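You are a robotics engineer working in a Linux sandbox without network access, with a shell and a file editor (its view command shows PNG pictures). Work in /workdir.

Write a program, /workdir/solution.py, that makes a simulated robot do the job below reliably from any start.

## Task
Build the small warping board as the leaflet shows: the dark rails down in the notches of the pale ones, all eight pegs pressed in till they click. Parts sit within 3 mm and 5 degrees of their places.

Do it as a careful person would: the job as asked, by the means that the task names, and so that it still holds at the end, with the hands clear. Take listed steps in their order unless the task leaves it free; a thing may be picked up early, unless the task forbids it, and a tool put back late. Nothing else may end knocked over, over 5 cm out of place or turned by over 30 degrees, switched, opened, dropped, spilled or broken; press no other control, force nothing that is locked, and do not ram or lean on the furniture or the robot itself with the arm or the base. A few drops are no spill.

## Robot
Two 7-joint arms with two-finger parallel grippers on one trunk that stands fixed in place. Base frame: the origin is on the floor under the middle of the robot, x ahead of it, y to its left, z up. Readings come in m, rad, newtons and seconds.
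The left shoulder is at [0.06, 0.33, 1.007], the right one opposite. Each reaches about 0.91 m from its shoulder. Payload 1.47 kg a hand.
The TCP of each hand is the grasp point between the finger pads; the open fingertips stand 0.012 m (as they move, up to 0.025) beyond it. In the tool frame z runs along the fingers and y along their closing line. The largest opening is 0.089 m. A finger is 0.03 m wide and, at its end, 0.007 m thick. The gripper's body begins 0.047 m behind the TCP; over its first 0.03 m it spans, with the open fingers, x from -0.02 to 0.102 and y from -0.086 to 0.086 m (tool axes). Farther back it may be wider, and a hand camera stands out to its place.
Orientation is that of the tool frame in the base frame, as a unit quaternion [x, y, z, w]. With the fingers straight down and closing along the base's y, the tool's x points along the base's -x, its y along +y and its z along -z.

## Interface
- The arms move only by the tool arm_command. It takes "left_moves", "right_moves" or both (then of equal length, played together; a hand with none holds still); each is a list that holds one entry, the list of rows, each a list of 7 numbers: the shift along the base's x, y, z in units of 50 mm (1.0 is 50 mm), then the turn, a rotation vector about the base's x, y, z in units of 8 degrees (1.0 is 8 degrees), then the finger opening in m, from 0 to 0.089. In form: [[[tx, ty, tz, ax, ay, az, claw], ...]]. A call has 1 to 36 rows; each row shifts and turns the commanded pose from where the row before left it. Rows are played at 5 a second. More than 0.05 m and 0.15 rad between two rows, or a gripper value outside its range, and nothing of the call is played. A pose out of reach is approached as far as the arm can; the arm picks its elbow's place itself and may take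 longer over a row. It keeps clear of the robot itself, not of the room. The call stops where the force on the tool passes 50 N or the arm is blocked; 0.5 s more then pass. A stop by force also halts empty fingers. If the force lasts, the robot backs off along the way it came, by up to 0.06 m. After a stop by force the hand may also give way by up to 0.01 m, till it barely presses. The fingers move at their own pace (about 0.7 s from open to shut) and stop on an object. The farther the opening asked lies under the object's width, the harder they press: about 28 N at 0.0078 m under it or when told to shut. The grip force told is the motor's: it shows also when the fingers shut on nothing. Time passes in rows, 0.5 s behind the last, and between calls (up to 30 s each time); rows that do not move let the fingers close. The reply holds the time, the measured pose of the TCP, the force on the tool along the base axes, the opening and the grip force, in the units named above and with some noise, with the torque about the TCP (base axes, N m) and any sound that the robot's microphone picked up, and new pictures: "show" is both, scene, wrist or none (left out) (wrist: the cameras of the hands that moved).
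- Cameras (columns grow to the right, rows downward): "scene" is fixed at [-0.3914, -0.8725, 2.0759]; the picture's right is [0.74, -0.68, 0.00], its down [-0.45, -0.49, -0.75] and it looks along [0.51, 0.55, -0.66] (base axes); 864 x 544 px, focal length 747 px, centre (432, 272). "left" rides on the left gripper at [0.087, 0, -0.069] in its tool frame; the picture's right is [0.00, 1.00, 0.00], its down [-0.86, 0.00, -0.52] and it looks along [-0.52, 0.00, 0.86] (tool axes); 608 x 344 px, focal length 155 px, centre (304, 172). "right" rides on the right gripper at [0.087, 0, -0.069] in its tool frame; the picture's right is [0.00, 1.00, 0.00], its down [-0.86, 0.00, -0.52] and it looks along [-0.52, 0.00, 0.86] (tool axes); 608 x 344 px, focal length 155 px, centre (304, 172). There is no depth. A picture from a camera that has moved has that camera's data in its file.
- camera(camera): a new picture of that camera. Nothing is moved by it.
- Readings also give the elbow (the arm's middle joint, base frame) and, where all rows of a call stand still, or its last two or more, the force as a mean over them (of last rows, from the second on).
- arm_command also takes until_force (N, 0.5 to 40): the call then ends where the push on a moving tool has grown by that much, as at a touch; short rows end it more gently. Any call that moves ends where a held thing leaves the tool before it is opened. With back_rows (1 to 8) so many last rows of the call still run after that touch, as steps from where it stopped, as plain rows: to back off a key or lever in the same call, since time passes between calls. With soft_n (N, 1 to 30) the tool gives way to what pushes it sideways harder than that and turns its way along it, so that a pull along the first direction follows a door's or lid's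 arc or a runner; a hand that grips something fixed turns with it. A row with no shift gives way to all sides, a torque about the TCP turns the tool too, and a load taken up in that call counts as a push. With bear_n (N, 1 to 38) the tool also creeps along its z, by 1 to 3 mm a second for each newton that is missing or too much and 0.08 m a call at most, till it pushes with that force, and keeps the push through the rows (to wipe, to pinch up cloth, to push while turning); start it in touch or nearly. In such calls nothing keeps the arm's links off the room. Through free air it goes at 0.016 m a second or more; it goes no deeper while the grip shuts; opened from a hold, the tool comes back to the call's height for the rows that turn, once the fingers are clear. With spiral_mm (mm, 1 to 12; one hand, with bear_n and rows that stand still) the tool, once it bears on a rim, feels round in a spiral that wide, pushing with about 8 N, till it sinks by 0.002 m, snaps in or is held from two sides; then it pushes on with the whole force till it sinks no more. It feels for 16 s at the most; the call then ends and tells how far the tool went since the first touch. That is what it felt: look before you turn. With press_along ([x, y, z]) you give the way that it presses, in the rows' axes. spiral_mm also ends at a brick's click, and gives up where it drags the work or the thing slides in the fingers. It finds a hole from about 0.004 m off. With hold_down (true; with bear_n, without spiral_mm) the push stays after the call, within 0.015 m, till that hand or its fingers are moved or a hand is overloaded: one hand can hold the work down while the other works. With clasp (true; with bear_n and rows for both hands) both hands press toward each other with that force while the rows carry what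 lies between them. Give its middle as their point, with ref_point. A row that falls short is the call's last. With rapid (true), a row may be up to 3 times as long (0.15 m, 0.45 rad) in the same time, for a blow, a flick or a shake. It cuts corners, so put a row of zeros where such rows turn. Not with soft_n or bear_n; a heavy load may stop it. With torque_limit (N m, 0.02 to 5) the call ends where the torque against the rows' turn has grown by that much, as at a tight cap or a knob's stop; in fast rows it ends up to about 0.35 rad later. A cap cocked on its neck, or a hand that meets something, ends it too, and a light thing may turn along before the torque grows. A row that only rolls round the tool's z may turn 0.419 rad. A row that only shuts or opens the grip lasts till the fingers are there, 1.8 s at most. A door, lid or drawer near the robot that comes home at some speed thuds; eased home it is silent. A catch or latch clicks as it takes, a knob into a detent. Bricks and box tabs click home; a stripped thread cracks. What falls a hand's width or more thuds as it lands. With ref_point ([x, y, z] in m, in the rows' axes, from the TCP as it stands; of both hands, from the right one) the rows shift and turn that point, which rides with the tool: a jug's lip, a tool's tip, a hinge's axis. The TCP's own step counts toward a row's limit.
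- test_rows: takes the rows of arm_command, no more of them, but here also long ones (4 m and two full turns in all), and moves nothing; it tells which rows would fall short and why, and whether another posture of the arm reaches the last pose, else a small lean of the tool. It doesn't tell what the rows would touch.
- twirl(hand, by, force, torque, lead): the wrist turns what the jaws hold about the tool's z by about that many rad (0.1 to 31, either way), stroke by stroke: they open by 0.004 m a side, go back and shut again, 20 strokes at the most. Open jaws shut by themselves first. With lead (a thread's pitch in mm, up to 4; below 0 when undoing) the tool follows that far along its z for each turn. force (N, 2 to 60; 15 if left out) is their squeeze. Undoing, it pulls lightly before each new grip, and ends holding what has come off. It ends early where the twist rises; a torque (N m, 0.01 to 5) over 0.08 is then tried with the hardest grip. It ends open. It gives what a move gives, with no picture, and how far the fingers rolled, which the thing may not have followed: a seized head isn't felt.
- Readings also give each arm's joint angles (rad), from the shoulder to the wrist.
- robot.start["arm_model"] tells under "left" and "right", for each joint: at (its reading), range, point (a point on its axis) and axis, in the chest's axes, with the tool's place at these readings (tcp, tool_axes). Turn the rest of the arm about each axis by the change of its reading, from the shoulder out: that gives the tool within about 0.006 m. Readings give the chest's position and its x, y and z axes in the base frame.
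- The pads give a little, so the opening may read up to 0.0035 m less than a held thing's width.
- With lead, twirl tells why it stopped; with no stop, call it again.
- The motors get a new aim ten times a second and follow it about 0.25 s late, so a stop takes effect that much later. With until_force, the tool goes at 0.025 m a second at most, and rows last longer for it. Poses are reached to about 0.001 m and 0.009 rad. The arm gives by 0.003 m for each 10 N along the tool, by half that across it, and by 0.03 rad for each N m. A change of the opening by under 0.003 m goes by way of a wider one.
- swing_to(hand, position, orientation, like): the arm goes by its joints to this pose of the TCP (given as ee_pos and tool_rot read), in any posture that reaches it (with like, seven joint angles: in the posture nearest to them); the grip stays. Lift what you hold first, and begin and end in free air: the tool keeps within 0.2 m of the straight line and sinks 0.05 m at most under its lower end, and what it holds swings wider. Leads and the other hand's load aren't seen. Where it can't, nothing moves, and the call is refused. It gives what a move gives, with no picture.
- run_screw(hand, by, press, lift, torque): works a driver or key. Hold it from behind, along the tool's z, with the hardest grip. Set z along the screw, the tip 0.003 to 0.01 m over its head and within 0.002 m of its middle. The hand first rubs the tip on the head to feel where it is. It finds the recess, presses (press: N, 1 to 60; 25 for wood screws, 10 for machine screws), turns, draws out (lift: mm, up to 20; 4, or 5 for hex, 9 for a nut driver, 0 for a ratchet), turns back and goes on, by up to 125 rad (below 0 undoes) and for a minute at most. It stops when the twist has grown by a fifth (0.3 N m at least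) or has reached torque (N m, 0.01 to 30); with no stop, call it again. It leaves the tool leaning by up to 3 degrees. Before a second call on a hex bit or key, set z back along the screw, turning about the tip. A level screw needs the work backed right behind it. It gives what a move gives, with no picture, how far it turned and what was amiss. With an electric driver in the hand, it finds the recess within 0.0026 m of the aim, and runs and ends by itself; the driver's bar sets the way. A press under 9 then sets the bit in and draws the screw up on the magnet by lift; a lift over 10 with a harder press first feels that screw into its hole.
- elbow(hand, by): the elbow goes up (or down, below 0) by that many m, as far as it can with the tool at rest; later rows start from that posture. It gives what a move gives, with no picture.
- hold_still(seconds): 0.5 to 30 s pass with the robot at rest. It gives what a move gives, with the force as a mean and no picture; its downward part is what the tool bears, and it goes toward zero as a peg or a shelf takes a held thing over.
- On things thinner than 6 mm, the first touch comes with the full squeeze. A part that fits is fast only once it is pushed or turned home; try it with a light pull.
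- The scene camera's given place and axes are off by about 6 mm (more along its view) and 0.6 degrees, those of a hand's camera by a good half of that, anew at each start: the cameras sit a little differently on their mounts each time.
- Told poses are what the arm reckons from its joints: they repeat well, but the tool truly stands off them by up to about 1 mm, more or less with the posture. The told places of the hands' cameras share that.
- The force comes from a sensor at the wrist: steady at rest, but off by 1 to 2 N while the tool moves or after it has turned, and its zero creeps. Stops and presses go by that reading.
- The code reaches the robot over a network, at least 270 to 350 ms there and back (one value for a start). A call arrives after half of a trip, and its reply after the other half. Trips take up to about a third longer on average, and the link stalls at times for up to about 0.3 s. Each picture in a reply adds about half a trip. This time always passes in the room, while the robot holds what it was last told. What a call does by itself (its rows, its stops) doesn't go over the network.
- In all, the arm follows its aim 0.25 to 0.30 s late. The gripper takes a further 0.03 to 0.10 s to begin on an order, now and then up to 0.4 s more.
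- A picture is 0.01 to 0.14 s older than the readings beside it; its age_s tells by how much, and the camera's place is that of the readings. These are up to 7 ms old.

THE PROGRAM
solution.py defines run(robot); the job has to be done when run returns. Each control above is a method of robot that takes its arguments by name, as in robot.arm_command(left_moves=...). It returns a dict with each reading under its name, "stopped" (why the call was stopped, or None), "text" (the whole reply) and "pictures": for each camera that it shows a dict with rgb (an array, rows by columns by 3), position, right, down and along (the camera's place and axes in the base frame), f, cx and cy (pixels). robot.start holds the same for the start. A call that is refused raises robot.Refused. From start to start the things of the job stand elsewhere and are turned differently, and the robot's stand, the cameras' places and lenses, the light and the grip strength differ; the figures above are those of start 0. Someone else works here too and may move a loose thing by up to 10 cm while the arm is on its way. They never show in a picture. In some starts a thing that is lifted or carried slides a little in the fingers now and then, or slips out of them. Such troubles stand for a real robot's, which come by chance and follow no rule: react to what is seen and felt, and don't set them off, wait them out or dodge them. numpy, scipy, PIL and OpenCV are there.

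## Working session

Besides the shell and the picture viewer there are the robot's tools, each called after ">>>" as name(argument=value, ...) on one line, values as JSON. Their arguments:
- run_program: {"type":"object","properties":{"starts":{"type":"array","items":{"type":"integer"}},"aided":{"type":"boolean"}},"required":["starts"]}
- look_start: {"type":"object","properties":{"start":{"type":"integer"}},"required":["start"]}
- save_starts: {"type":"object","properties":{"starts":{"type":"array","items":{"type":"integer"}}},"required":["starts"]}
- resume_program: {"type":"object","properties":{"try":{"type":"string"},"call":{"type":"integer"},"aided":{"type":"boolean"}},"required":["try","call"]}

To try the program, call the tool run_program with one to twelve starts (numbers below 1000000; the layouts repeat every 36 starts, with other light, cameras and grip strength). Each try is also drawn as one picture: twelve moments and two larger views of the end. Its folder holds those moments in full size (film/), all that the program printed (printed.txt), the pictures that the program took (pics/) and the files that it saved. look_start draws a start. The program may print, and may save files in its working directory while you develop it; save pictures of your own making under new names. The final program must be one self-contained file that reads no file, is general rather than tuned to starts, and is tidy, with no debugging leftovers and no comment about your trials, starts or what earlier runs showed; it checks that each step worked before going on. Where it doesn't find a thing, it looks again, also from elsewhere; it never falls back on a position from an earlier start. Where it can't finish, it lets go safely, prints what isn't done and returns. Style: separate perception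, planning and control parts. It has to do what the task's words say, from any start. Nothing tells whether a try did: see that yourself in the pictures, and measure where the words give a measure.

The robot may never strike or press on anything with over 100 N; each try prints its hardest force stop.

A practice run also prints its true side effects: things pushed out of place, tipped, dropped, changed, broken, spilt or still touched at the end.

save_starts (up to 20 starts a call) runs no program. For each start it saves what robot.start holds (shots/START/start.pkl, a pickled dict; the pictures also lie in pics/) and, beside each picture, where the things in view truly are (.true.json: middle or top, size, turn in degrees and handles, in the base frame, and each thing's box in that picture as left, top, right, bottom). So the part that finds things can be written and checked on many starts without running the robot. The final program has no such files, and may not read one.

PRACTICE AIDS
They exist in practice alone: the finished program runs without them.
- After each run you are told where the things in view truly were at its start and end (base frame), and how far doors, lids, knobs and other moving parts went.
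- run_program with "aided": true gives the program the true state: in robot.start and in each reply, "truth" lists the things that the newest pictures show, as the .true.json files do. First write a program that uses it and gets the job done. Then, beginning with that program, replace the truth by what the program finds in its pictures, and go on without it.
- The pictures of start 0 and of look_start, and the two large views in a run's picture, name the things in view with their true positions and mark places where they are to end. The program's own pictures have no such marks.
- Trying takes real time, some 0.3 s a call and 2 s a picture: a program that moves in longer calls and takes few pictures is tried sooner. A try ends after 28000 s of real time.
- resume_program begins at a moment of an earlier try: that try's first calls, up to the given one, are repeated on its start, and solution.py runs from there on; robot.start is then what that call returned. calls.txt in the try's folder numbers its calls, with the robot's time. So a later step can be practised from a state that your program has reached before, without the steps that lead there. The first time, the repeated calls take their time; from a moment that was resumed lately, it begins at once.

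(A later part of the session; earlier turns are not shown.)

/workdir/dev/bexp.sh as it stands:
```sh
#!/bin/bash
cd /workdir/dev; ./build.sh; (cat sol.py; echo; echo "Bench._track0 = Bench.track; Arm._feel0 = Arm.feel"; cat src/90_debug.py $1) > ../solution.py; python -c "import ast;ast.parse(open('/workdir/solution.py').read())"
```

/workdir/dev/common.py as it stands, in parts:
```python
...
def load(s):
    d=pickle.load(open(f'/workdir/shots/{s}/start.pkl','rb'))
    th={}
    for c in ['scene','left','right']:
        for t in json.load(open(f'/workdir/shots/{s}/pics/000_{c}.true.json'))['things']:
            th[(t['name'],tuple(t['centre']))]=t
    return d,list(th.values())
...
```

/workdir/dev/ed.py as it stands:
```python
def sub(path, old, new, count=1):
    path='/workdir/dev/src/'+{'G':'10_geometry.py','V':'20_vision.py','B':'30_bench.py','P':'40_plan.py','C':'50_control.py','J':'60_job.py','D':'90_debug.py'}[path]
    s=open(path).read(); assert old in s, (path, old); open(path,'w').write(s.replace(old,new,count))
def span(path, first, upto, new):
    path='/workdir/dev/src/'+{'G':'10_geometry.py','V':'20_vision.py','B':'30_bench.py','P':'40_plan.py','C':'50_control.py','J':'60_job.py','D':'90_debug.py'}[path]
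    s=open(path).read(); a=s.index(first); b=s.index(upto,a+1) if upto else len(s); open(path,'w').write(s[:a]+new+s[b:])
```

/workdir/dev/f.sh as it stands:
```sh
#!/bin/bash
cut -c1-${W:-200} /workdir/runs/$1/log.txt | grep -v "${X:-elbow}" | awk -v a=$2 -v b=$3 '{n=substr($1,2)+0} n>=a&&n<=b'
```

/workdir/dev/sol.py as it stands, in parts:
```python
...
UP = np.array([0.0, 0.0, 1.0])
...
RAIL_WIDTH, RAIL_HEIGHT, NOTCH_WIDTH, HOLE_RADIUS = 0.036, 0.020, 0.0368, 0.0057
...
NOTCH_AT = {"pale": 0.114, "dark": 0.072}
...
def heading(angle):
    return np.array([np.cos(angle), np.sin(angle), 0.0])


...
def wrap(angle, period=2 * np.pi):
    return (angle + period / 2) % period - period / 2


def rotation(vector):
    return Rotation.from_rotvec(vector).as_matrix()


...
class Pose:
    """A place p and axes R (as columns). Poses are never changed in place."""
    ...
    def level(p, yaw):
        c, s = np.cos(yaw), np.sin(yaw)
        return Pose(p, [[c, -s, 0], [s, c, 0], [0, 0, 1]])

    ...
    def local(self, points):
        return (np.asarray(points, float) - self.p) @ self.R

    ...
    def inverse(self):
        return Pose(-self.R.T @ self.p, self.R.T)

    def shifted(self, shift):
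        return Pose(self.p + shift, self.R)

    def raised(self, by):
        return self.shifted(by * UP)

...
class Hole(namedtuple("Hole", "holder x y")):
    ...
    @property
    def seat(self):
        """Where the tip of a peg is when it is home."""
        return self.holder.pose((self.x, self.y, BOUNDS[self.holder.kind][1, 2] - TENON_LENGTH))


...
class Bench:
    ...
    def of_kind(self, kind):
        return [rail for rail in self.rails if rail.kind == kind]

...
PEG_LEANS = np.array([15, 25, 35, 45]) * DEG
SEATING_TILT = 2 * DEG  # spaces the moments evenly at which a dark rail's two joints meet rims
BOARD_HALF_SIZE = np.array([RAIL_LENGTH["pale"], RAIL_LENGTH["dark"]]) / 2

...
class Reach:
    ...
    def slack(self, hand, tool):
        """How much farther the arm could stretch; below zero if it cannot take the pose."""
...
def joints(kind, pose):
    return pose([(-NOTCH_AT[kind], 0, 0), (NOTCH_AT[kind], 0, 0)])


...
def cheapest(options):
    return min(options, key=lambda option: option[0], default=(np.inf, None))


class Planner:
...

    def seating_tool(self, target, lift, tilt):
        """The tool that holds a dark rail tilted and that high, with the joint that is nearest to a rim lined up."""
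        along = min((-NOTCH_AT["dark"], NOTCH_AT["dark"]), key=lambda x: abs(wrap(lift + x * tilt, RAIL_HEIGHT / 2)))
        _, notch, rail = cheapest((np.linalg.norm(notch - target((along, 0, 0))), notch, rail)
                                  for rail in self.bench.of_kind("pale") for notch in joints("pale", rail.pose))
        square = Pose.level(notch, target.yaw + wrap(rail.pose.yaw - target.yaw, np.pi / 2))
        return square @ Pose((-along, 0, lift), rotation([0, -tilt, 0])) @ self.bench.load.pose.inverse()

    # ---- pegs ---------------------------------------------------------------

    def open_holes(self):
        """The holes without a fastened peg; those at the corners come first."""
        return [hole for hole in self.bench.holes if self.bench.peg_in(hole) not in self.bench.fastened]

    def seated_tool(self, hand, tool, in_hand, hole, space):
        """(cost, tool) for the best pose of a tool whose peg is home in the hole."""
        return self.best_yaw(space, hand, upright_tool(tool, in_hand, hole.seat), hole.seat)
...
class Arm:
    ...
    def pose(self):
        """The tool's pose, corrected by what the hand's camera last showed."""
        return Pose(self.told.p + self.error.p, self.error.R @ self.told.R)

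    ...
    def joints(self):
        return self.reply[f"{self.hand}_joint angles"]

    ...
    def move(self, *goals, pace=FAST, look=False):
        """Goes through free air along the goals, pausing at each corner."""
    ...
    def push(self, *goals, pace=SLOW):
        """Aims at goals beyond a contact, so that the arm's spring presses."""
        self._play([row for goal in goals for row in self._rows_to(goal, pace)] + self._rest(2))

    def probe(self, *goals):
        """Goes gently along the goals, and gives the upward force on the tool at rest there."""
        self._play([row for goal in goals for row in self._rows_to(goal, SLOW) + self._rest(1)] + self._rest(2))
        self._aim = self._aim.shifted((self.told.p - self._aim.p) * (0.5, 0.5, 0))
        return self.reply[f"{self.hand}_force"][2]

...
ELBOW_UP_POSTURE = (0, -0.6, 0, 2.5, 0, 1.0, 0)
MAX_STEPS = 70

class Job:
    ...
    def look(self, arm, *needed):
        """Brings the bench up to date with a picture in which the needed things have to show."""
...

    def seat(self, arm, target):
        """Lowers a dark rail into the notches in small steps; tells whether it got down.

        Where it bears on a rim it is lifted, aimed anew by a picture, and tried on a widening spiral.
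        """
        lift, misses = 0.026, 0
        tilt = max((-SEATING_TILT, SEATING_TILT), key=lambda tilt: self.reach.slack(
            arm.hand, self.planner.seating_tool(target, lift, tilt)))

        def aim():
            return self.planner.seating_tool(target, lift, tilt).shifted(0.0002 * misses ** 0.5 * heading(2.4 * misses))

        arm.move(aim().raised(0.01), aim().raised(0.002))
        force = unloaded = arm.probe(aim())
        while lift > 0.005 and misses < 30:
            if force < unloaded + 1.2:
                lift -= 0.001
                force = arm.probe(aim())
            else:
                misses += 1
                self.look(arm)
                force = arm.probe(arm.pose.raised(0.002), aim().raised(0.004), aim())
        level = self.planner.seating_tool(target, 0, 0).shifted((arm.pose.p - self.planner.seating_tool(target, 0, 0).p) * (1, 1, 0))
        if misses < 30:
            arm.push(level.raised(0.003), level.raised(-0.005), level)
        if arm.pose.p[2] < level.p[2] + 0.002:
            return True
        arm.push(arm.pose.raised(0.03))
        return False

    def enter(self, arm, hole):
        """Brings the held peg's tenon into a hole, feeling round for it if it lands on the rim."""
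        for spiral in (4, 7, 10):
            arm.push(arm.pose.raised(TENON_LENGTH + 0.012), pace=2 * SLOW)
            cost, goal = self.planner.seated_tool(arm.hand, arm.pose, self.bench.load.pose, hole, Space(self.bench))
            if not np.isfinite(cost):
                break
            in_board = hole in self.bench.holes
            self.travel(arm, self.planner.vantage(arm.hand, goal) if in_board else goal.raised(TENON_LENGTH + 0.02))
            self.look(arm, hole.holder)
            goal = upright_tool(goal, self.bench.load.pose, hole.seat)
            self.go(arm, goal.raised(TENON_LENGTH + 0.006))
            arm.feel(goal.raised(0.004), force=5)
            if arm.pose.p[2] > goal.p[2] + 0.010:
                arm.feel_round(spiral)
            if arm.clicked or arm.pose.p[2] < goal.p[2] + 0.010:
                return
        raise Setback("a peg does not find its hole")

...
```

>>> run_program(starts=[9,12,13,14], aided=true)

```text
start 9: the program ran to its end; ended at 721 s after 357 calls; force stops 0; side effects: none; picture: runs/017_start9/film.png
truly, at the start (base frame, m): long pale rail middle [0.599, -0.055, 0.75], turned -83.0 degrees; long pale rail middle [0.722, 0.002, 0.75], turned 96.0 degrees; short dark rail middle [0.652, -0.276, 0.75], turned -15.0 degrees; short dark rail middle [0.7, -0.371, 0.75], turned -176.0 degrees; board peg middle [0.59, 0.401, 0.793], turned -171.0 degrees; board peg middle [0.598, 0.352, 0.793], turned -171.0 degrees; board peg middle [0.606, 0.303, 0.793], turned -171.0 degrees; board peg middle [0.614, 0.253, 0.793], turned -171.0 degrees; board peg middle [0.649, 0.411, 0.793], turned -171.0 degrees; board peg middle [0.658, 0.362, 0.793], turned -171.0 degrees; board peg middle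 [0.666, 0.312, 0.793], turned -171.0 degrees; board peg middle [0.674, 0.263, 0.793], turned -171.0 degrees; door lever middle [0.339, 0.722, 1.021], turned to -0.0 degrees (shut 0.0, open 40.0); door middle [0.05, 0.722, 0.999], turned to 0.0 degrees (shut 0.0, open 100.0)
truly, at the end (base frame, m): long pale rail middle [0.58, 0.038, 0.75], turned -89.0 degrees; long pale rail middle [0.724, 0.04, 0.75], turned 91.0 degrees; short dark rail middle [0.654, -0.075, 0.75], turned 1.0 degrees; short dark rail middle [0.65, 0.153, 0.75], turned -179.0 degrees; board peg middle [0.59, 0.401, 0.793], turned -171.0 degrees; board peg middle [0.598, 0.352, 0.793], turned -171.0 degrees; board peg middle [0.606, 0.303, 0.793], turned -171.0 degrees; board peg middle [0.614, 0.253, 0.793], turned -171.0 degrees; board peg middle [0.649, 0.411, 0.793], turned -171.0 degrees; board peg middle [0.658, 0.362, 0.793], turned -171.0 degrees; board peg middle [0.666, 0.312, 0.793], turned -171.0 degrees; board peg middle [0.674, 0.263, 0.793], turned -171.0 degrees; peg stand middle [0.632, 0.332, 0.752], turned -81.0 degrees; leaflet middle [0.899, 0.166, 0.873], turned -85.0 degrees; door lever middle [0.339, 0.722, 1.021], turned to -0.0 degrees (shut 0.0, open 40.0)
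truly, parts that move: door lever turns from 0 (shut) to 40 (open) degrees: -0 at the start, -0 to -0 on the way, -0 at the end; door turns from 0 (shut) to 100 (open) degrees: 0 at the start, 0 to 0 on the way, 0 at the end
CRASH RuntimeError: end of experiment

start 12: the program ran to its end; ended at 801 s after 386 calls; force stops 0; side effects: sb short0 is still touched; picture: runs/017_start12/film.png
truly, at the start (base frame, m): long pale rail middle [0.683, -0.003, 0.75], turned -84.0 degrees; long pale rail middle [0.834, 0.036, 0.75], turned -89.0 degrees; short dark rail middle [0.727, -0.214, 0.75], turned -7.0 degrees; short dark rail middle [0.802, -0.319, 0.75], turned -10.0 degrees; board peg middle [0.599, 0.362, 0.793], turned -148.0 degrees; board peg middle [0.625, 0.32, 0.793], turned -148.0 degrees; board peg middle [0.651, 0.277, 0.793], turned -148.0 degrees; board peg middle [0.678, 0.234, 0.793], turned -148.0 degrees; board peg middle [0.65, 0.394, 0.793], turned -148.0 degrees; board peg middle [0.676, 0.351, 0.793], turned -148.0 degrees; board peg middle [0.703, 0.308, 0.793], turned -148.0 degrees; board peg middle [0.729, 0.266, 0.793], turned -148.0 degrees; door lever middle [0.389, 0.772, 1.021], turned to -0.0 degrees (shut 0.0, open 40.0); door middle [0.1, 0.772, 0.999], turned to 0.0 degrees (shut 0.0, open 100.0)
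truly, at the end (base frame, m): long pale rail middle [0.595, 0.042, 0.75], turned -89.0 degrees; long pale rail middle [0.738, 0.046, 0.75], turned -88.0 degrees; short dark rail middle [0.669, -0.071, 0.773], turned 1.0 degrees; short dark rail middle [0.802, -0.319, 0.75], turned -10.0 degrees; board peg middle [0.599, 0.362, 0.793], turned -148.0 degrees; board peg middle [0.625, 0.32, 0.793], turned -148.0 degrees; board peg middle [0.651, 0.277, 0.793], turned -148.0 degrees; board peg middle [0.678, 0.234, 0.793], turned -148.0 degrees; board peg middle [0.65, 0.394, 0.793], turned -148.0 degrees; board peg middle [0.676, 0.351, 0.793], turned -148.0 degrees; board peg middle [0.703, 0.308, 0.793], turned -148.0 degrees; board peg middle [0.729, 0.266, 0.793], turned -148.0 degrees; peg stand middle [0.664, 0.314, 0.752], turned -58.0 degrees; leaflet middle [0.986, 0.237, 0.873], turned -90.0 degrees
truly, parts that move: door lever turns from 0 (shut) to 40 (open) degrees: -0 at the start, -0 to -0 on the way, -0 at the end; door turns from 0 (shut) to 100 (open) degrees: 0 at the start, 0 to 0 on the way, 0 at the end
Taking stock: a pale rail is not where it was.
CRASH RuntimeError: time cap

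start 13: the program ran to its end; ended at 638 s after 318 calls; force stops 0; side effects: none; picture: runs/017_start13/film.png
truly, at the start (base frame, m): long pale rail middle [0.681, -0.106, 0.75], turned -8.0 degrees; long pale rail middle [0.76, 0.152, 0.75], turned -89.0 degrees; short dark rail middle [0.622, -0.233, 0.75], turned -4.0 degrees; short dark rail middle [0.66, -0.304, 0.75], turned -3.0 degrees; board peg middle [0.577, 0.385, 0.793], turned -173.0 degrees; board peg middle [0.582, 0.335, 0.793], turned -173.0 degrees; board peg middle [0.588, 0.285, 0.793], turned -173.0 degrees; board peg middle [0.594, 0.236, 0.793], turned -173.0 degrees; board peg middle [0.636, 0.392, 0.793], turned -173.0 degrees; board peg middle [0.642, 0.342, 0.793], turned -173.0 degrees; board peg middle [0.648, 0.292, 0.793], turned -173.0 degrees; board peg middle [0.654, 0.243, 0.793], turned -173.0 degrees; door lever middle [0.339, 0.772, 1.021], turned to -0.0 degrees (shut 0.0, open 40.0); door middle [0.05, 0.772, 0.999], turned to 0.0 degrees (shut 0.0, open 100.0)
truly, at the end (base frame, m): long pale rail middle [0.57, -0.043, 0.75], turned 90.0 degrees; long pale rail middle [0.714, -0.043, 0.75], turned -90.0 degrees; short dark rail middle [0.643, -0.157, 0.75], turned 0.0 degrees; short dark rail middle [0.642, 0.071, 0.75], turned 0.0 degrees; board peg middle [0.577, 0.385, 0.793], turned -173.0 degrees; board peg middle [0.582, 0.335, 0.793], turned -173.0 degrees; board peg middle [0.588, 0.285, 0.793], turned -173.0 degrees; board peg middle [0.594, 0.236, 0.793], turned -173.0 degrees; board peg middle [0.636, 0.392, 0.793], turned -173.0 degrees; board peg middle [0.642, 0.342, 0.793], turned -173.0 degrees; board peg middle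 [0.648, 0.292, 0.793], turned -173.0 degrees; board peg middle [0.654, 0.243, 0.793], turned -173.0 degrees; peg stand middle [0.615, 0.314, 0.752], turned -83.0 degrees; leaflet middle [0.928, 0.301, 0.873], turned -90.0 degrees; door lever middle [0.339, 0.772, 1.021], turned to -0.0 degrees (shut 0.0, open 40.0)
truly, parts that move: door lever turns from 0 (shut) to 40 (open) degrees: -0 at the start, -0 to -0 on the way, -0 at the end; door turns from 0 (shut) to 100 (open) degrees: 0 at the start, 0 to 0 on the way, 0 at the end
CRASH RuntimeError: end of experiment

start 14: the program ran to its end; ended at 686 s after 347 calls; force stops 0; side effects: none; picture: runs/017_start14/film.png
truly, at the start (base frame, m): long pale rail middle [0.628, -0.091, 0.75], turned 74.0 degrees; long pale rail middle [0.769, -0.043, 0.75], turned -79.0 degrees; short dark rail middle [0.652, -0.273, 0.75], turned 0.0 degrees; short dark rail middle [0.648, -0.357, 0.75], turned 16.0 degrees; board peg middle [0.67, 0.386, 0.793], turned 179.0 degrees; board peg middle [0.668, 0.336, 0.793], turned 179.0 degrees; board peg middle [0.667, 0.286, 0.793], turned 179.0 degrees; board peg middle [0.666, 0.236, 0.793], turned 179.0 degrees; board peg middle [0.73, 0.385, 0.793], turned 179.0 degrees; board peg middle [0.728, 0.335, 0.793], turned 179.0 degrees; board peg middle [0.727, 0.285, 0.793], turned 179.0 degrees; board peg middle [0.726, 0.235, 0.793], turned 179.0 degrees; door lever middle [0.339, 0.722, 1.021], turned to -0.0 degrees (shut 0.0, open 40.0); door middle [0.05, 0.722, 0.999], turned to 0.0 degrees (shut 0.0, open 100.0)
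truly, at the end (base frame, m): long pale rail middle [0.575, 0.018, 0.75], turned 92.0 degrees; long pale rail middle [0.719, 0.023, 0.75], turned -88.0 degrees; short dark rail middle [0.651, -0.094, 0.75], turned 2.0 degrees; short dark rail middle [0.643, 0.134, 0.75], turned 2.0 degrees; board peg middle [0.67, 0.386, 0.793], turned 179.0 degrees; board peg middle [0.668, 0.336, 0.793], turned 179.0 degrees; board peg middle [0.667, 0.286, 0.793], turned 179.0 degrees; board peg middle [0.666, 0.236, 0.793], turned 179.0 degrees; board peg middle [0.73, 0.385, 0.793], turned 179.0 degrees; board peg middle [0.728, 0.335, 0.793], turned 179.0 degrees; board peg middle [0.727, 0.285, 0.793], turned 179.0 degrees; board peg middle [0.726, 0.235, 0.793], turned 179.0 degrees; peg stand middle [0.698, 0.31, 0.752], turned -91.0 degrees; leaflet middle [0.936, 0.187, 0.873], turned -90.0 degrees; door lever middle [0.339, 0.722, 1.021], turned to -0.0 degrees (shut 0.0, open 40.0)
truly, parts that move: door lever turns from 0 (shut) to 40 (open) degrees: -0 at the start, -0 to -0 on the way, -0 at the end; door turns from 0 (shut) to 100 (open) degrees: 0 at the start, 0 to 0 on the way, 0 at the end
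Taking stock: not all of the rails are to be seen.
Taking stock: a pale rail is not where it was.
CRASH RuntimeError: end of experiment
```

```bash
cd /workdir/runs && for s in 017*; do echo == $s; grep -h "RESULT\|SETBACK" $s/log.txt | cut -c1-60 | head -12; done
```

```text
== 017_start12
[154 352.4] RESULT False misses 30 time 160 -0.6 -0.6 -0.6 -
[170 379.6] SETBACK a pale rail is not where it was
[239 523.1] RESULT True misses 1 time 45 -0.3 -0.5 -0.4 -0.4
[271 582.7] RESULT True misses 2 time 50 -0.9 -0.9 -0.8 -1.0
[299 633.8] RESULT True misses 0 time 41 -1.0 -1.0 -1.1 -1.1
[338 710.1] RESULT False misses 5 time 66 -0.9 -1.0 -1.1 -1.
[377 782.7] RESULT True misses 7 time 71 -1.2 -1.2 -1.2 -1.3
== 017_start13
[85 204.3] RESULT True misses 1 time 45 -0.6 -0.8 -0.8 -0.3 
[125 280.6] RESULT True misses 6 time 66 -0.6 -0.7 -0.7 -0.8
[161 348.4] RESULT True misses 4 time 58 -0.5 -0.3 -0.4 1.0 
[191 403.3] RESULT True misses 1 time 45 -0.6 -0.7 -0.6 -0.3
[223 463.0] RESULT True misses 0 time 41 -0.6 -0.8 -0.8 -1.0
[253 518.2] RESULT True misses 1 time 45 -1.0 -0.7 -1.1 -1.1
[283 573.7] RESULT True misses 1 time 45 -0.9 -0.9 -1.0 -1.0
[315 633.1] RESULT True misses 2 time 50 -1.2 -1.1 -1.0 -1.1
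== 017_start14
[11 26.3] SETBACK not all of the rails are to be seen
[33 97.2] SETBACK a pale rail is not where it was
[98 228.4] RESULT True misses 2 time 48 -0.7 -0.7 -0.7 -0.9 
[134 294.9] RESULT True misses 4 time 56 -0.7 -0.6 -0.6 -0.6
[180 381.4] RESULT True misses 9 time 77 -0.6 -0.5 -0.4 1.2 
[210 435.0] RESULT True misses 1 time 44 -0.4 -0.4 -0.4 -0.3
[246 503.1] RESULT True misses 2 time 48 -0.7 -0.7 -0.7 -0.7
[282 569.3] RESULT True misses 4 time 56 -0.9 -0.9 -1.2 -1.0
[314 627.5] RESULT True misses 2 time 48 -1.1 -1.0 -0.1 -1.1
[344 681.4] RESULT True misses 1 time 44 -1.0 -0.9 -0.7 -0.8
== 017_start9
[88 206.9] RESULT True misses 2 time 49 -0.7 -0.7 -0.8 -0.7 
[128 283.3] RESULT True misses 6 time 66 -0.5 -0.8 -0.6 -0.7
[158 338.4] RESULT True misses 1 time 45 -0.9 -0.7 -0.8 -0.5
[190 397.8] RESULT True misses 2 time 50 -1.0 -0.8 -0.8 -0.7
[224 464.6] RESULT True misses 1 time 45 -0.9 -0.7 -0.8 -0.8
[256 523.8] RESULT True misses 2 time 49 -0.5 -0.8 -0.7 -0.5
[318 647.8] RESULT True misses 17 time 114 -1.0 -1.0 -0.7 -0
[354 715.9] RESULT True misses 4 time 58 -0.8 -0.9 -0.7 -0.8
```

```bash
cd /workdir/dev && X="track\|load moved\|pales\|probe 1" W=120 ./f.sh 017_start12 60 156 | cut -d' ' -f3- | paste - - | tr -s ' ' | cut -c1-170; echo; X="track\|load moved\|pales" W=120 ./f.sh 017_start12 330 340| tr -s ' '; echo;  X="track\|load moved\|pales\|probe 1" W=120 ./f.sh 017_start9 262 318 | cut -d' ' -f3- | paste - - | tr -s ' '| cut -c1-170
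```

```text
 feel False off [ 0.2 0.6 -0. ] F [-0.3 0.4 -0.9]	 settle 2 [[ 0.2 -0.1 -0.7] [-0.1 -0.1 0.1]]
 level_off pale [-0.3 0. ]	next_step 0.1s Carry(dark[ 725.6 -214.1 749.3]y-6.6 right [ 0. 0. 16.3]y0l0 [662.6 -74.5 749.3]y0.3 True)
 elbow left -2.297 [0.347, 0.3321, 1.086] -> -2.416 [0.344, 0.3221, 1.0951] [0.2 0.2 0.1]	 feel False off [-0.8 0.5 -0.4] F [0.1 0.1 0.1]
 X [0.3 0.3 9.5 y0.26] [-0.2 0.8 13.3 y0.12]	 probe 3 miss [0.8 0.4 1.5] [ 0.3 0.4 -0.1] F [ 0.8 -0.6 2.3]
 X [0.1 -0.7 10.1 y0.23] [-0.9 -0.2 13.0 y0.01]	 probe 3 miss [ 0.3 -0.3 2.4] [-0.1 0.4 0.1] F [ 0.9 -0.4 2.7]
 X [-0.8 0.2 10.3 y-0.08] [-0.9 0.3 14.1 y-0.06]	 probe 3 miss [ 0.2 -0.1 2.1] [0.3 0.3 0.1] F [ 0.8 -0.5 2.8]
 X [0.4 -0.4 10.2 y0.09] [-0.3 -0.4 13.8 y-0.05]	 probe 3 miss [0.2 0.2 2.1] [-0.1 0.6 0. ] F [ 0.3 -0.1 2.6]
 X [-0.6 -0.0 10.5 y-0.38] [-0.6 -0.2 13.7 y-0.34]	 probe 3 miss [-0.3 -0.4 2.2] [ 0. 0.5 -0.1] F [0.7 0.1 2.8]
 X [-0.8 0.2 10.4 y-0.08] [-0.3 0.6 13.8 y0.07]	 probe 3 miss [0.4 0.2 2. ] [0.3 0.4 0.1] F [ 0.6 -0.3 3. ]
 X [-0.6 -1.3 10.2 y-0.22] [-0.2 -0.8 13.5 y-0.07]	 probe 3 miss [-0.1 0.1 2.1] [-0. 0.7 0.1] F [0.6 0.2 3.1]
 X [0.3 -0.5 10.1 y-0.10] [-0.3 0.3 13.3 y-0.14]	 probe 3 miss [-0.3 0.1 1.5] [0.1 0.5 0.1] F [0.9 0.2 2.8]
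 X [-0.3 -0.2 10.3 y-0.25] [-0.2 -0.6 13.3 y-0.16]	 probe 3 miss [0.2 0.1 2.2] [0. 0.4 0.2] F [0.6 0.1 3.1]
 X [-0.6 0.3 10.3 y-0.35] [-0.5 -0.4 13.4 y-0.34]	 probe 3 miss [-0.4 0.5 1.9] [ 0.1 0.5 -0. ] F [-0.2 -0.2 2.9]
 X [-0.3 -0.5 10.2 y-0.02] [-0.2 0.1 13.5 y0.05]	 probe 3 miss [-0.1 -0.4 1.7] [ 0. 0.7 -0.2] F [0.3 0.4 3. ]
 X [0.4 -0.5 10.2 y0.25] [-0.8 0.2 12.9 y-0.06]	 probe 3 miss [-0.1 -0. 1.7] [-0.1 0.7 0.1] F [0.1 0.3 2.8]
 X [1.0 -0.9 10.3 y-0.01] [0.0 0.2 13.3 y-0.14]	 probe 3 miss [ 0. -0.1 1.7] [0.2 0.5 0.2] F [0.6 0.2 2. ]
 X [-0.2 -0.4 10.2 y0.07] [-0.2 0.1 13.1 y-0.02]	 probe 3 miss [0.2 0.2 2.6] [0.1 0.3 0. ] F [ 0.3 -0. 3.3]
 X [-0.1 -1.8 10.6 y-0.19] [0.0 -0.1 14.5 y-0.06]	 probe 3 miss [ 0.2 -0.2 2.6] [-0. 0.4 0.2] F [0.1 0.4 3.2]
 X [-0.4 -0.7 10.4 y-0.07] [-0.4 1.0 14.7 y-0.05]	 probe 3 miss [ 0.1 -0.2 1.7] [0.1 0.7 0.1] F [0.4 0.1 2.8]
 X [0.0 -2.1 10.2 y0.15] [-0.7 -0.0 12.9 y-0.05]	 probe 3 miss [-0.3 0. 2.1] [-0.1 0.5 0.2] F [-0.2 -0.5 3.5]
 X [-0.3 -1.6 13.1 y-0.78] [0.7 0.0 14.1 y-0.51]	 probe 3 miss [-0.3 0. 2.4] [-0. 0.5 0. ] F [-0.2 -0.2 3.7]
 X [0.1 -2.9 10.7 y0.28] [-0.4 0.4 11.9 y0.26]	 probe 3 miss [0.2 0. 2.4] [-0.1 0.6 0.2] F [-0.5 -0.2 3.2]
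 X [-0.3 -3.3 10.6 y-0.28] [-0.1 -0.9 13.7 y-0.14]	 probe 3 miss [-0.3 0.2 2.3] [-0. 0.6 0.1] F [0.2 0.1 3.1]
 X [-0.3 -1.9 11.9 y-0.58] [0.0 0.3 14.0 y-0.40]	 probe 3 miss [ 0.1 -0.2 2.8] [ 0.2 0.6 -0. ] F [-1. -0.7 3.5]
 X [-0.1 -3.3 11.0 y0.25] [-1.2 -0.1 14.1 y0.05]	 probe 3 miss [-0.1 0.4 2.4] [-0.1 0.4 -0.1] F [-0.3 -0.5 3.5]
 X [-0.8 -4.1 9.6 y-0.37] [0.5 -0.2 13.7 y0.14]	 probe 3 miss [-0.3 -0.7 1.5] [ 0.2 0.1 -0.1] F [1.4 0.1 2.5]
 X [-0.3 -1.4 11.4 y-0.07] [0.2 1.1 13.8 y0.04]	 probe 3 miss [0.3 0.3 2.5] [ 0.4 0.5 -0. ] F [0.2 0.3 3.6]
 X [0.0 -5.0 9.2 y0.32] [-0.9 0.4 13.5 y0.25]	 probe 3 miss [-0.2 0.1 1.3] [ 0.2 0.3 -0.1] F [-0.1 -0.5 2.9]
 X [-0.1 -4.6 9.6 y-0.26] [0.7 0.1 12.8 y0.12]	 probe 3 miss [-0.5 0.6 1.7] [ 0.2 0.4 -0.1] F [-0.1 -0.3 2.7]
 X [-0.6 -5.0 9.4 y-0.15] [-0.4 -0.2 13.6 y0.06]	 probe 3 miss [ 0.1 -0.5 1.3] [0.1 0.2 0. ] F [-0.1 -0.7 2. ]
 X [-0.4 -5.0 9.9 y-0.34] [0.1 -0.3 13.0 y-0.02]	 probe 3 miss [0. 0. 2.] [-0.2 0.4 0. ] F [-0.3 -0.2 3.2]
 X [-0.4 -4.1 9.5 y-0.43] [-0.2 0.8 13.4 y-0.10]	 probe 3 miss [ 0.3 -0.3 1. ] [0.2 0.2 0.1] F [ 0.3 -0.2 2.4]
 X [0.2 -5.3 9.8 y0.19] [-1.3 -0.1 13.0 y0.09]	 probe 3 miss [ 0.3 -0.1 1.9] [-0.2 0.5 0. ] F [-0.4 -0.4 3.1]
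 push off [-0.4 0.4 0.2] z 806.1 F [-0.1 0.1 -0.4]	SEAT False
RESULT False misses 30 time 160 -0.6 -0.6 -0.6 -0.4 -0.8 -0.7 -0.7 -0.7 -0.5 -0.5 -0.7 -0.7 -0.7 -0.6 0.1 0.	

[330 695.1] probe 3 miss [-0.2 0.4 -0.3] [0.2 0.1 0.1] F [ 0.2 -0.2 -1.1]
[331 696.8] probe 1 miss [-0.1 -0.4 -0.7] [-0.1 -0.4 -0.1] F [ 0.2 0.3 -1.1]
[332 698.4] probe 1 miss [-0.1 -0.4 -0. ] [-0.1 -0.2 0.1] F [ 0.1 0.2 -1. ]
[333 700.1] probe 1 miss [ 0.4 0.3 -0.2] [-0.1 -0.2 0.1] F [ 0.2 -0.6 -1.2]
[334 701.7] probe 1 miss [0.5 0.5 0.2] [-0.1 -0.5 0.1] F [ 0.2 -0.4 0.1]
[335 703.4] probe 1 miss [-1.2 0. -0.1] [-0.1 -0.2 0.1] F [-0. -0.3 -0.8]
[336 705.0] probe 1 miss [ 0.5 -0.7 0.2] [-0.1 -0.6 0.2] F [ 0.3 0.3 -0. ]
[337 707.5] push off [0.8 0.7 4.9] z 770.3 F [-1.3 -1. 6.7]
[338 710.1] push off [ 0.2 -0.2 0.4] z 800.7 F [ 0.2 -0.2 -1.4]
[338 710.1] SEAT False
[338 710.1] RESULT False misses 5 time 66 -0.9 -1.0 -1.1 -1.2 -1.2 0.6 !2.2 !-1.0 -0.9 -1.0 -1.0 -1.1 -1.2 -1.2 -1.0 0.3

 X [0.6 1.4 9.6 y0.26] [0.4 1.8 13.6 y0.45]	 probe 3 miss [ 1. -0.2 1.7] [-0. 0.5 -0.1] F [-0.3 -0.6 2.3]
 X [-0.4 -0.1 8.9 y-0.01] [-0.1 -0.1 12.6 y-0.04]	 probe 3 miss [ 0.2 -0.4 0.5] [-0.2 0.3 -0.1] F [-0.1 -0.2 0.6]
 X [-0.4 0.6 9.2 y-0.15] [0.1 0.5 12.0 y-0.20]	 probe 3 miss [ 0.1 -0.5 1. ] [-0. 0.6 0.3] F [-0.1 -0.3 1.7]
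 X [-0.9 0.0 8.6 y-0.15] [-0.3 -0.2 12.5 y-0.18]	 probe 3 miss [-0. 0. 0.6] [-0.3 0.4 0.2] F [-0.3 -0.3 1.1]
 X [0.3 0.3 8.7 y-0.32] [0.3 -0.1 13.0 y-0.13]	 probe 3 miss [-0.2 0.4 0.7] [-0. 0. 0.2] F [-0. -0.4 0.9]
 X [-0.3 -0.4 10.5 y-0.21] [-0.1 -0.6 12.5 y-0.08]	 probe 3 miss [-0.1 0.5 2.3] [-0.1 0.2 0. ] F [-0.4 -0.4 2.6]
 X [-0.3 -0.6 9.5 y-0.18] [-0.1 -0.6 14.0 y-0.03]	 probe 3 miss [-0. -0.4 1.5] [-0.1 0.3 -0.1] F [-0.4 -0.2 2.2]
 X [-0.3 0.1 9.8 y0.06] [0.4 0.3 13.3 y0.01]	 probe 3 miss [-0.3 0.1 1.4] [ 0.2 0.5 -0.1] F [-0.3 -0.1 2. ]
 X [-0.7 -0.2 9.5 y-0.01] [-0.1 -0.1 12.8 y-0.01]	 probe 3 miss [-0.6 0.1 1.2] [-0. 0.6 -0.2] F [-0.1 0.5 1.5]
 X [0.5 -0.9 9.1 y0.17] [0.6 -0.3 13.1 y0.31]	 probe 3 miss [ 0.3 -0.3 1. ] [ 0.2 0.2 -0.2] F [-0.2 -0.3 1.4]
 X [-0.3 0.6 9.3 y0.12] [0.3 0.9 12.7 y0.10]	 probe 3 miss [ 0. -0.1 1.2] [-0. 0.5 -0. ] F [-0.6 -0.3 1.6]
 X [-0.4 -0.9 9.7 y0.01] [-0.4 -0.4 12.6 y0.15]	 probe 3 miss [0.5 0.1 1.6] [ 0.1 0.2 -0.1] F [-0.2 -0.7 2.3]
 X [-0.2 0.1 8.8 y0.02] [0.2 0.1 13.6 y0.02]	 probe 3 miss [-0. 0.2 1.1] [-0. 0.1 0.1] F [ 0.2 -0.3 0.8]
 X [-0.7 -0.4 9.2 y-0.06] [-1.3 -0.4 13.0 y0.14]	 probe 3 miss [-0.5 0. 1.4] [ 0. 0.1 -0.1] F [-0.4 -0. 1.1]
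 X [0.0 -0.5 9.0 y0.16] [0.5 -0.2 13.2 y0.17]	 probe 3 miss [0.1 0.4 0.8] [-0.3 0.3 -0. ] F [-0.2 -0.6 1.4]
 X [-0.1 0.9 7.3 y0.03] [-0.2 0.8 12.1 y0.17]	 probe 3 miss [0.1 0. 0.8] [-0.2 0.1 -0.3] F [-0.3 -0.2 0.2]
 X [-0.6 0.4 9.6 y-0.01] [-0.2 0.1 13.1 y0.08]	 probe 3 miss [-0.7 -0.5 0.2] [ 0. -0.1 0.1] F [-0.5 0.1 -0.3]
 push off [-0.2 0.2 -0. ] z 769.1 F [-0.7 -0.2 0.8]	SEAT True
RESULT True misses 17 time 114 -1.0 -1.0 -0.7 -0.7 -1.0 -0.9 -0.9 -1.0 -1.0 -0.7 -0.7 -1.3 -0.9 -1.2 -0.2 -0	
```

```bash
cd /workdir/dev && cat > e.py <<'EOF'
from ed import *
span('P', "SEATING_TILT =", "BOARD_HALF_SIZE", "")
span('P', "    def seating_tool(", "    # ---- pegs", '''    def seating_tool(self, tool, heights):
        """The tool that holds a dark rail's joints at those heights, lining up the one now nearest to a rim.

        A joint meets rims twice: as it enters its notch, and again halfway down.
        """
        held = tool @ self.bench.load.pose
        joint = min(joints("dark", held), key=lambda point: abs(wrap(point[2] - self.bench.rail_z, RAIL_HEIGHT / 2)))
        _, notch, rail = cheapest((np.linalg.norm(notch - joint), notch, rail)
                                  for rail in self.bench.of_kind("pale") for notch in joints("pale", rail.pose))
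        square = Pose.level(notch, held.yaw + wrap(rail.pose.yaw - held.yaw, np.pi / 2))
        tilt = rotation([0, (heights[0] - heights[1]) / (2 * NOTCH_AT["dark"]), 0])
        return square @ Pose(np.mean(heights) * UP - held.local(joint), tilt) @ self.bench.load.pose.inverse()

''')
span('J', "    def seat(", "    def enter(", '''    def seat(self, arm, target):
        """Lowers a dark rail into the notches in small steps, one end ahead; tells whether it got down.

        Where it bears on a rim it is lifted, aimed anew by a picture, and tried a little to the side.
        """
        goal = target @ self.bench.load.pose.inverse()
        heights = max(np.array([(0.024, 0.029), (0.029, 0.024)]),
                      key=lambda heights: self.reach.slack(arm.hand, self.planner.seating_tool(goal, heights)))

        def aim():
            return self.planner.seating_tool(arm.pose, np.maximum(heights, 0.0025))

        arm.move(goal.raised(0.035))
        force = unloaded = arm.probe(aim())
        misses = 0
        while heights.max() > 0.002:
            if force < unloaded + 1.2:
                heights = heights - 0.0014
                force = arm.probe(aim())
            elif (misses := misses + 1) < MAX_MISSES:
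                self.look(arm)
                beside = aim().shifted(0.00025 * np.sqrt((misses - 1) % 12) * heading(2.4 * misses))
                force = arm.probe(arm.pose.raised(0.002), beside.raised(0.0045), beside)
            else:
                break
        else:
            goal = aim().raised(-0.0025)
            arm.push(goal.raised(-0.004), goal)
            if arm.pose.p[2] < goal.p[2] + 0.002:
                return True
        arm.push(arm.pose.raised(0.03))
        return False

''')
sub('J', "MAX_STEPS = 70", "MAX_STEPS, MAX_MISSES = 70, 45")
EOF
python e.py; ./bexp.sh exp3.py; python - <<'EOF'
import pickle, numpy as np
np.set_printoptions(precision=2, suppress=True, linewidth=200)
R=pickle.load(open('/workdir/runs/017_start12/rec.pkl','rb'))
last=None
for i,(n,kw,r) in enumerate(R[:70]):
    j=np.array(r['left_joint angles'])
    if last is None or np.abs(j-last).max()>.15: print(i,n,j,r['left_ee_pos'],r['left_elbow'])
    last=j
EOF
W=170 ./f.sh 017_start14 0 34
```

```text
0 start [-0.98 -0.27  0.13  2.03  0.03  1.38  2.27] [0.3282, 0.6272, 1.0674] [0.0499, 0.303, 1.3031]
1 arm_command [-0.43 -0.03  0.53  1.84  0.02  1.33  0.09] [0.5294, 0.2802, 1.0475] [0.1038, 0.3211, 1.301]
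8 arm_command [-0.34 -0.58  0.38  2.51  0.3   0.65 -0.15] [0.49, 0.3007, 1.0467] [-0.047, 0.272, 1.2789]
14 elbow [-0.15 -0.55  0.21  2.52  0.13  0.63 -0.02] [0.4903, 0.3004, 1.0467] [-0.0469, 0.3029, 1.283]
15 arm_command [ 0.07  0.72  0.64  1.36 -0.44  1.2   2.15] [0.61, 0.0187, 0.8944] [0.2811, 0.2819, 1.2]
16 elbow [ 0.42  0.62  0.14  1.38 -0.09  1.15  1.96] [0.6099, 0.0187, 0.8947] [0.2528, 0.2371, 1.214]
17 arm_command [ 0.21  0.66  0.42  1.38 -0.27  1.16  0.32] [0.6101, 0.0186, 0.895] [0.2681, 0.2628, 1.209]
18 elbow [ 0.41  0.62  0.14  1.39 -0.09  1.14  0.22] [0.6102, 0.019, 0.8954] [0.252, 0.2379, 1.2151]
19 arm_command [ 0.2   0.66  0.45  1.38 -0.3   1.16 -1.42] [0.6104, 0.0187, 0.8935] [0.269, 0.2651, 1.209]
20 elbow [ 0.43  0.62  0.11  1.39 -0.07  1.13 -1.54] [0.6107, 0.0188, 0.894] [0.2511, 0.2349, 1.2151]
21 arm_command [ 0.56  0.35 -0.02  2.08  0.38  0.12 -0.43] [0.6105, 0.0189, 0.8935] [0.1868, 0.2511, 1.264]
22 arm_command [ 0.31 -0.73 -0.32  2.51 -0.22  1.34  0.12] [0.3399, 0.3594, 1.0064] [-0.085, 0.3939, 1.2589]
32 elbow [ 0.15 -0.7  -0.2   2.52 -0.13  1.32  0.03] [0.3398, 0.3597, 1.0065] [-0.086, 0.3619, 1.264]
33 arm_command [ 0.39  0.9   0.05  1.21  0.24  0.92 -1.18] [0.6824, -0.001, 0.8133] [0.3, 0.2271, 1.1489]
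37 arm_command [ 0.36  0.56  0.08  1.76  0.28  0.73 -1.34] [0.5916, 0.0418, 0.8145] [0.247, 0.2549, 1.2258]
44 arm_command [ 0.54  1.09 -0.21  1.17  0.64  0.13 -0.46] [0.8276, 0.0385, 0.8177] [0.3101, 0.1939, 1.0959]
47 arm_command [ 0.42  0.84  0.14  1.75  0.65 -0.3  -0.6 ] [0.7097, 0.0379, 0.7878] [0.2871, 0.2199, 1.1649]
49 arm_command [ 2.48  0.69 -2.49  2.49  0.63  0.74 -0.39] [0.4896, 0.2992, 1.0471] [-0.0421, 0.2091, 1.2589]
55 elbow [ 2.72  0.61 -2.68  2.51  0.4   0.66 -0.22] [0.4894, 0.2999, 1.0469] [-0.0482, 0.2561, 1.274]
56 arm_command [ 2.97 -1.07 -2.38  1.25 -0.27  0.74 -0.98] [0.7314, 0.0422, 0.8163] [0.3371, 0.3421, 1.114]
60 arm_command [ 3.   -1.21 -2.3   0.99 -0.31  0.99 -1.22] [0.7366, 0.0428, 0.8162] [0.3491, 0.33, 1.0778]
[11 26.3] search 0.9s True pale[630.9 -82.5 764.7]y74.1 in None err [ 2.9  8.5 14.7]
[11 26.3] search 0.8s False pale[-0.  0.  0.]y0.0 in None err [-628.   91. -750.]
[11 26.3] discover 4.5s False
[11 26.3] SETBACK not all of the rails are to be seen
[16 37.3] search 0.9s True pale[631.  -84.5 763.6]y74.0 in None err [ 3.   6.5 13.6]
[16 37.3] search 0.8s True pale[779.9 -41.5 739. ]y-78.4 in None err [ 10.9   1.5 -11. ]
[16 37.3] search 0.7s True dark[ 653.2 -349.7  761.2]y16.4 in None err [ 5.2  7.3 11.2]
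[16 37.3] search 0.7s True dark[ 657.  -271.6  757.5]y0.2 in None err [5.  1.4 7.5]
[16 37.3]   level_off pale [3.1 5.4]
[16 37.3]   level_off pale [-17.2 -23.5]
[16 37.3]   level_off dark [1.5 2.2]
[16 37.3]   level_off dark [-2.5 -1.1]
[16 37.3] discover 5.5s True
[31 87.0] calibrate 1.4s True
[31 87.0] search 3.1s True stand[697.5 310.4 751.7]y-91.5 in None err [-0.5  0.4 -0.3]
[31 87.0]   track 0.7s pa87/432 pa98/370 da98/258 da86/244 st97/254 pe94/70 pe91/70 pe93/78 pe98/79 pe93/80 pe100/78 pe87/95 pe96/93 gone 
[31 87.0] table 0.7392 [[ 495.  -442.5] [ 845.   432.4]] Area([927.5 172.5 739.2]y0.0 [100.  252.5]) err [-0.6  0.6 -0.8] [ 0.3  0.  -0.8] [-0.2 -0.4 -0.8] [-0.9 -0.6 -0.
[31 87.0] next_step 0.5s Carry(pale[627.4 -90.4 749.2]y73.6 right [ 0.   0.  16.3]y0l0 [577.   20.  749.2]y90.0 False)
[33 97.2]   track 0.2s pa15/205 pa93/174 da86/51 gone [pale[627.4 -90.4 749.2]y73.6]
[33 97.2] SETBACK a pale rail is not where it was
[33 97.2] TAKE STOCK
  File "solution.py", line 1907, in run
    try: _run(_Proxy(robot))
         ~~~~^^^^^^^^^^^^^^^
  File "solution.py", line 1822, in run
    job.work()
    ~~~~~~~~^^
  File "solution.py", line 1789, in work
    actions[type(step)](self.arms[step.hand], step)
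    ~~~~~~~~~~~~~~~~~~~^^^^^^^^^^^^^^^^^^^^^^^^^^^^
  File "solution.py", line 1945, in _stop
    def _stop(*a): raise RuntimeError('end of experiment')
                   ^^^^^^^^^^^^^^^^^^^^^^^^^^^^^^^^^^^^^^^
RuntimeError: end of experiment
```

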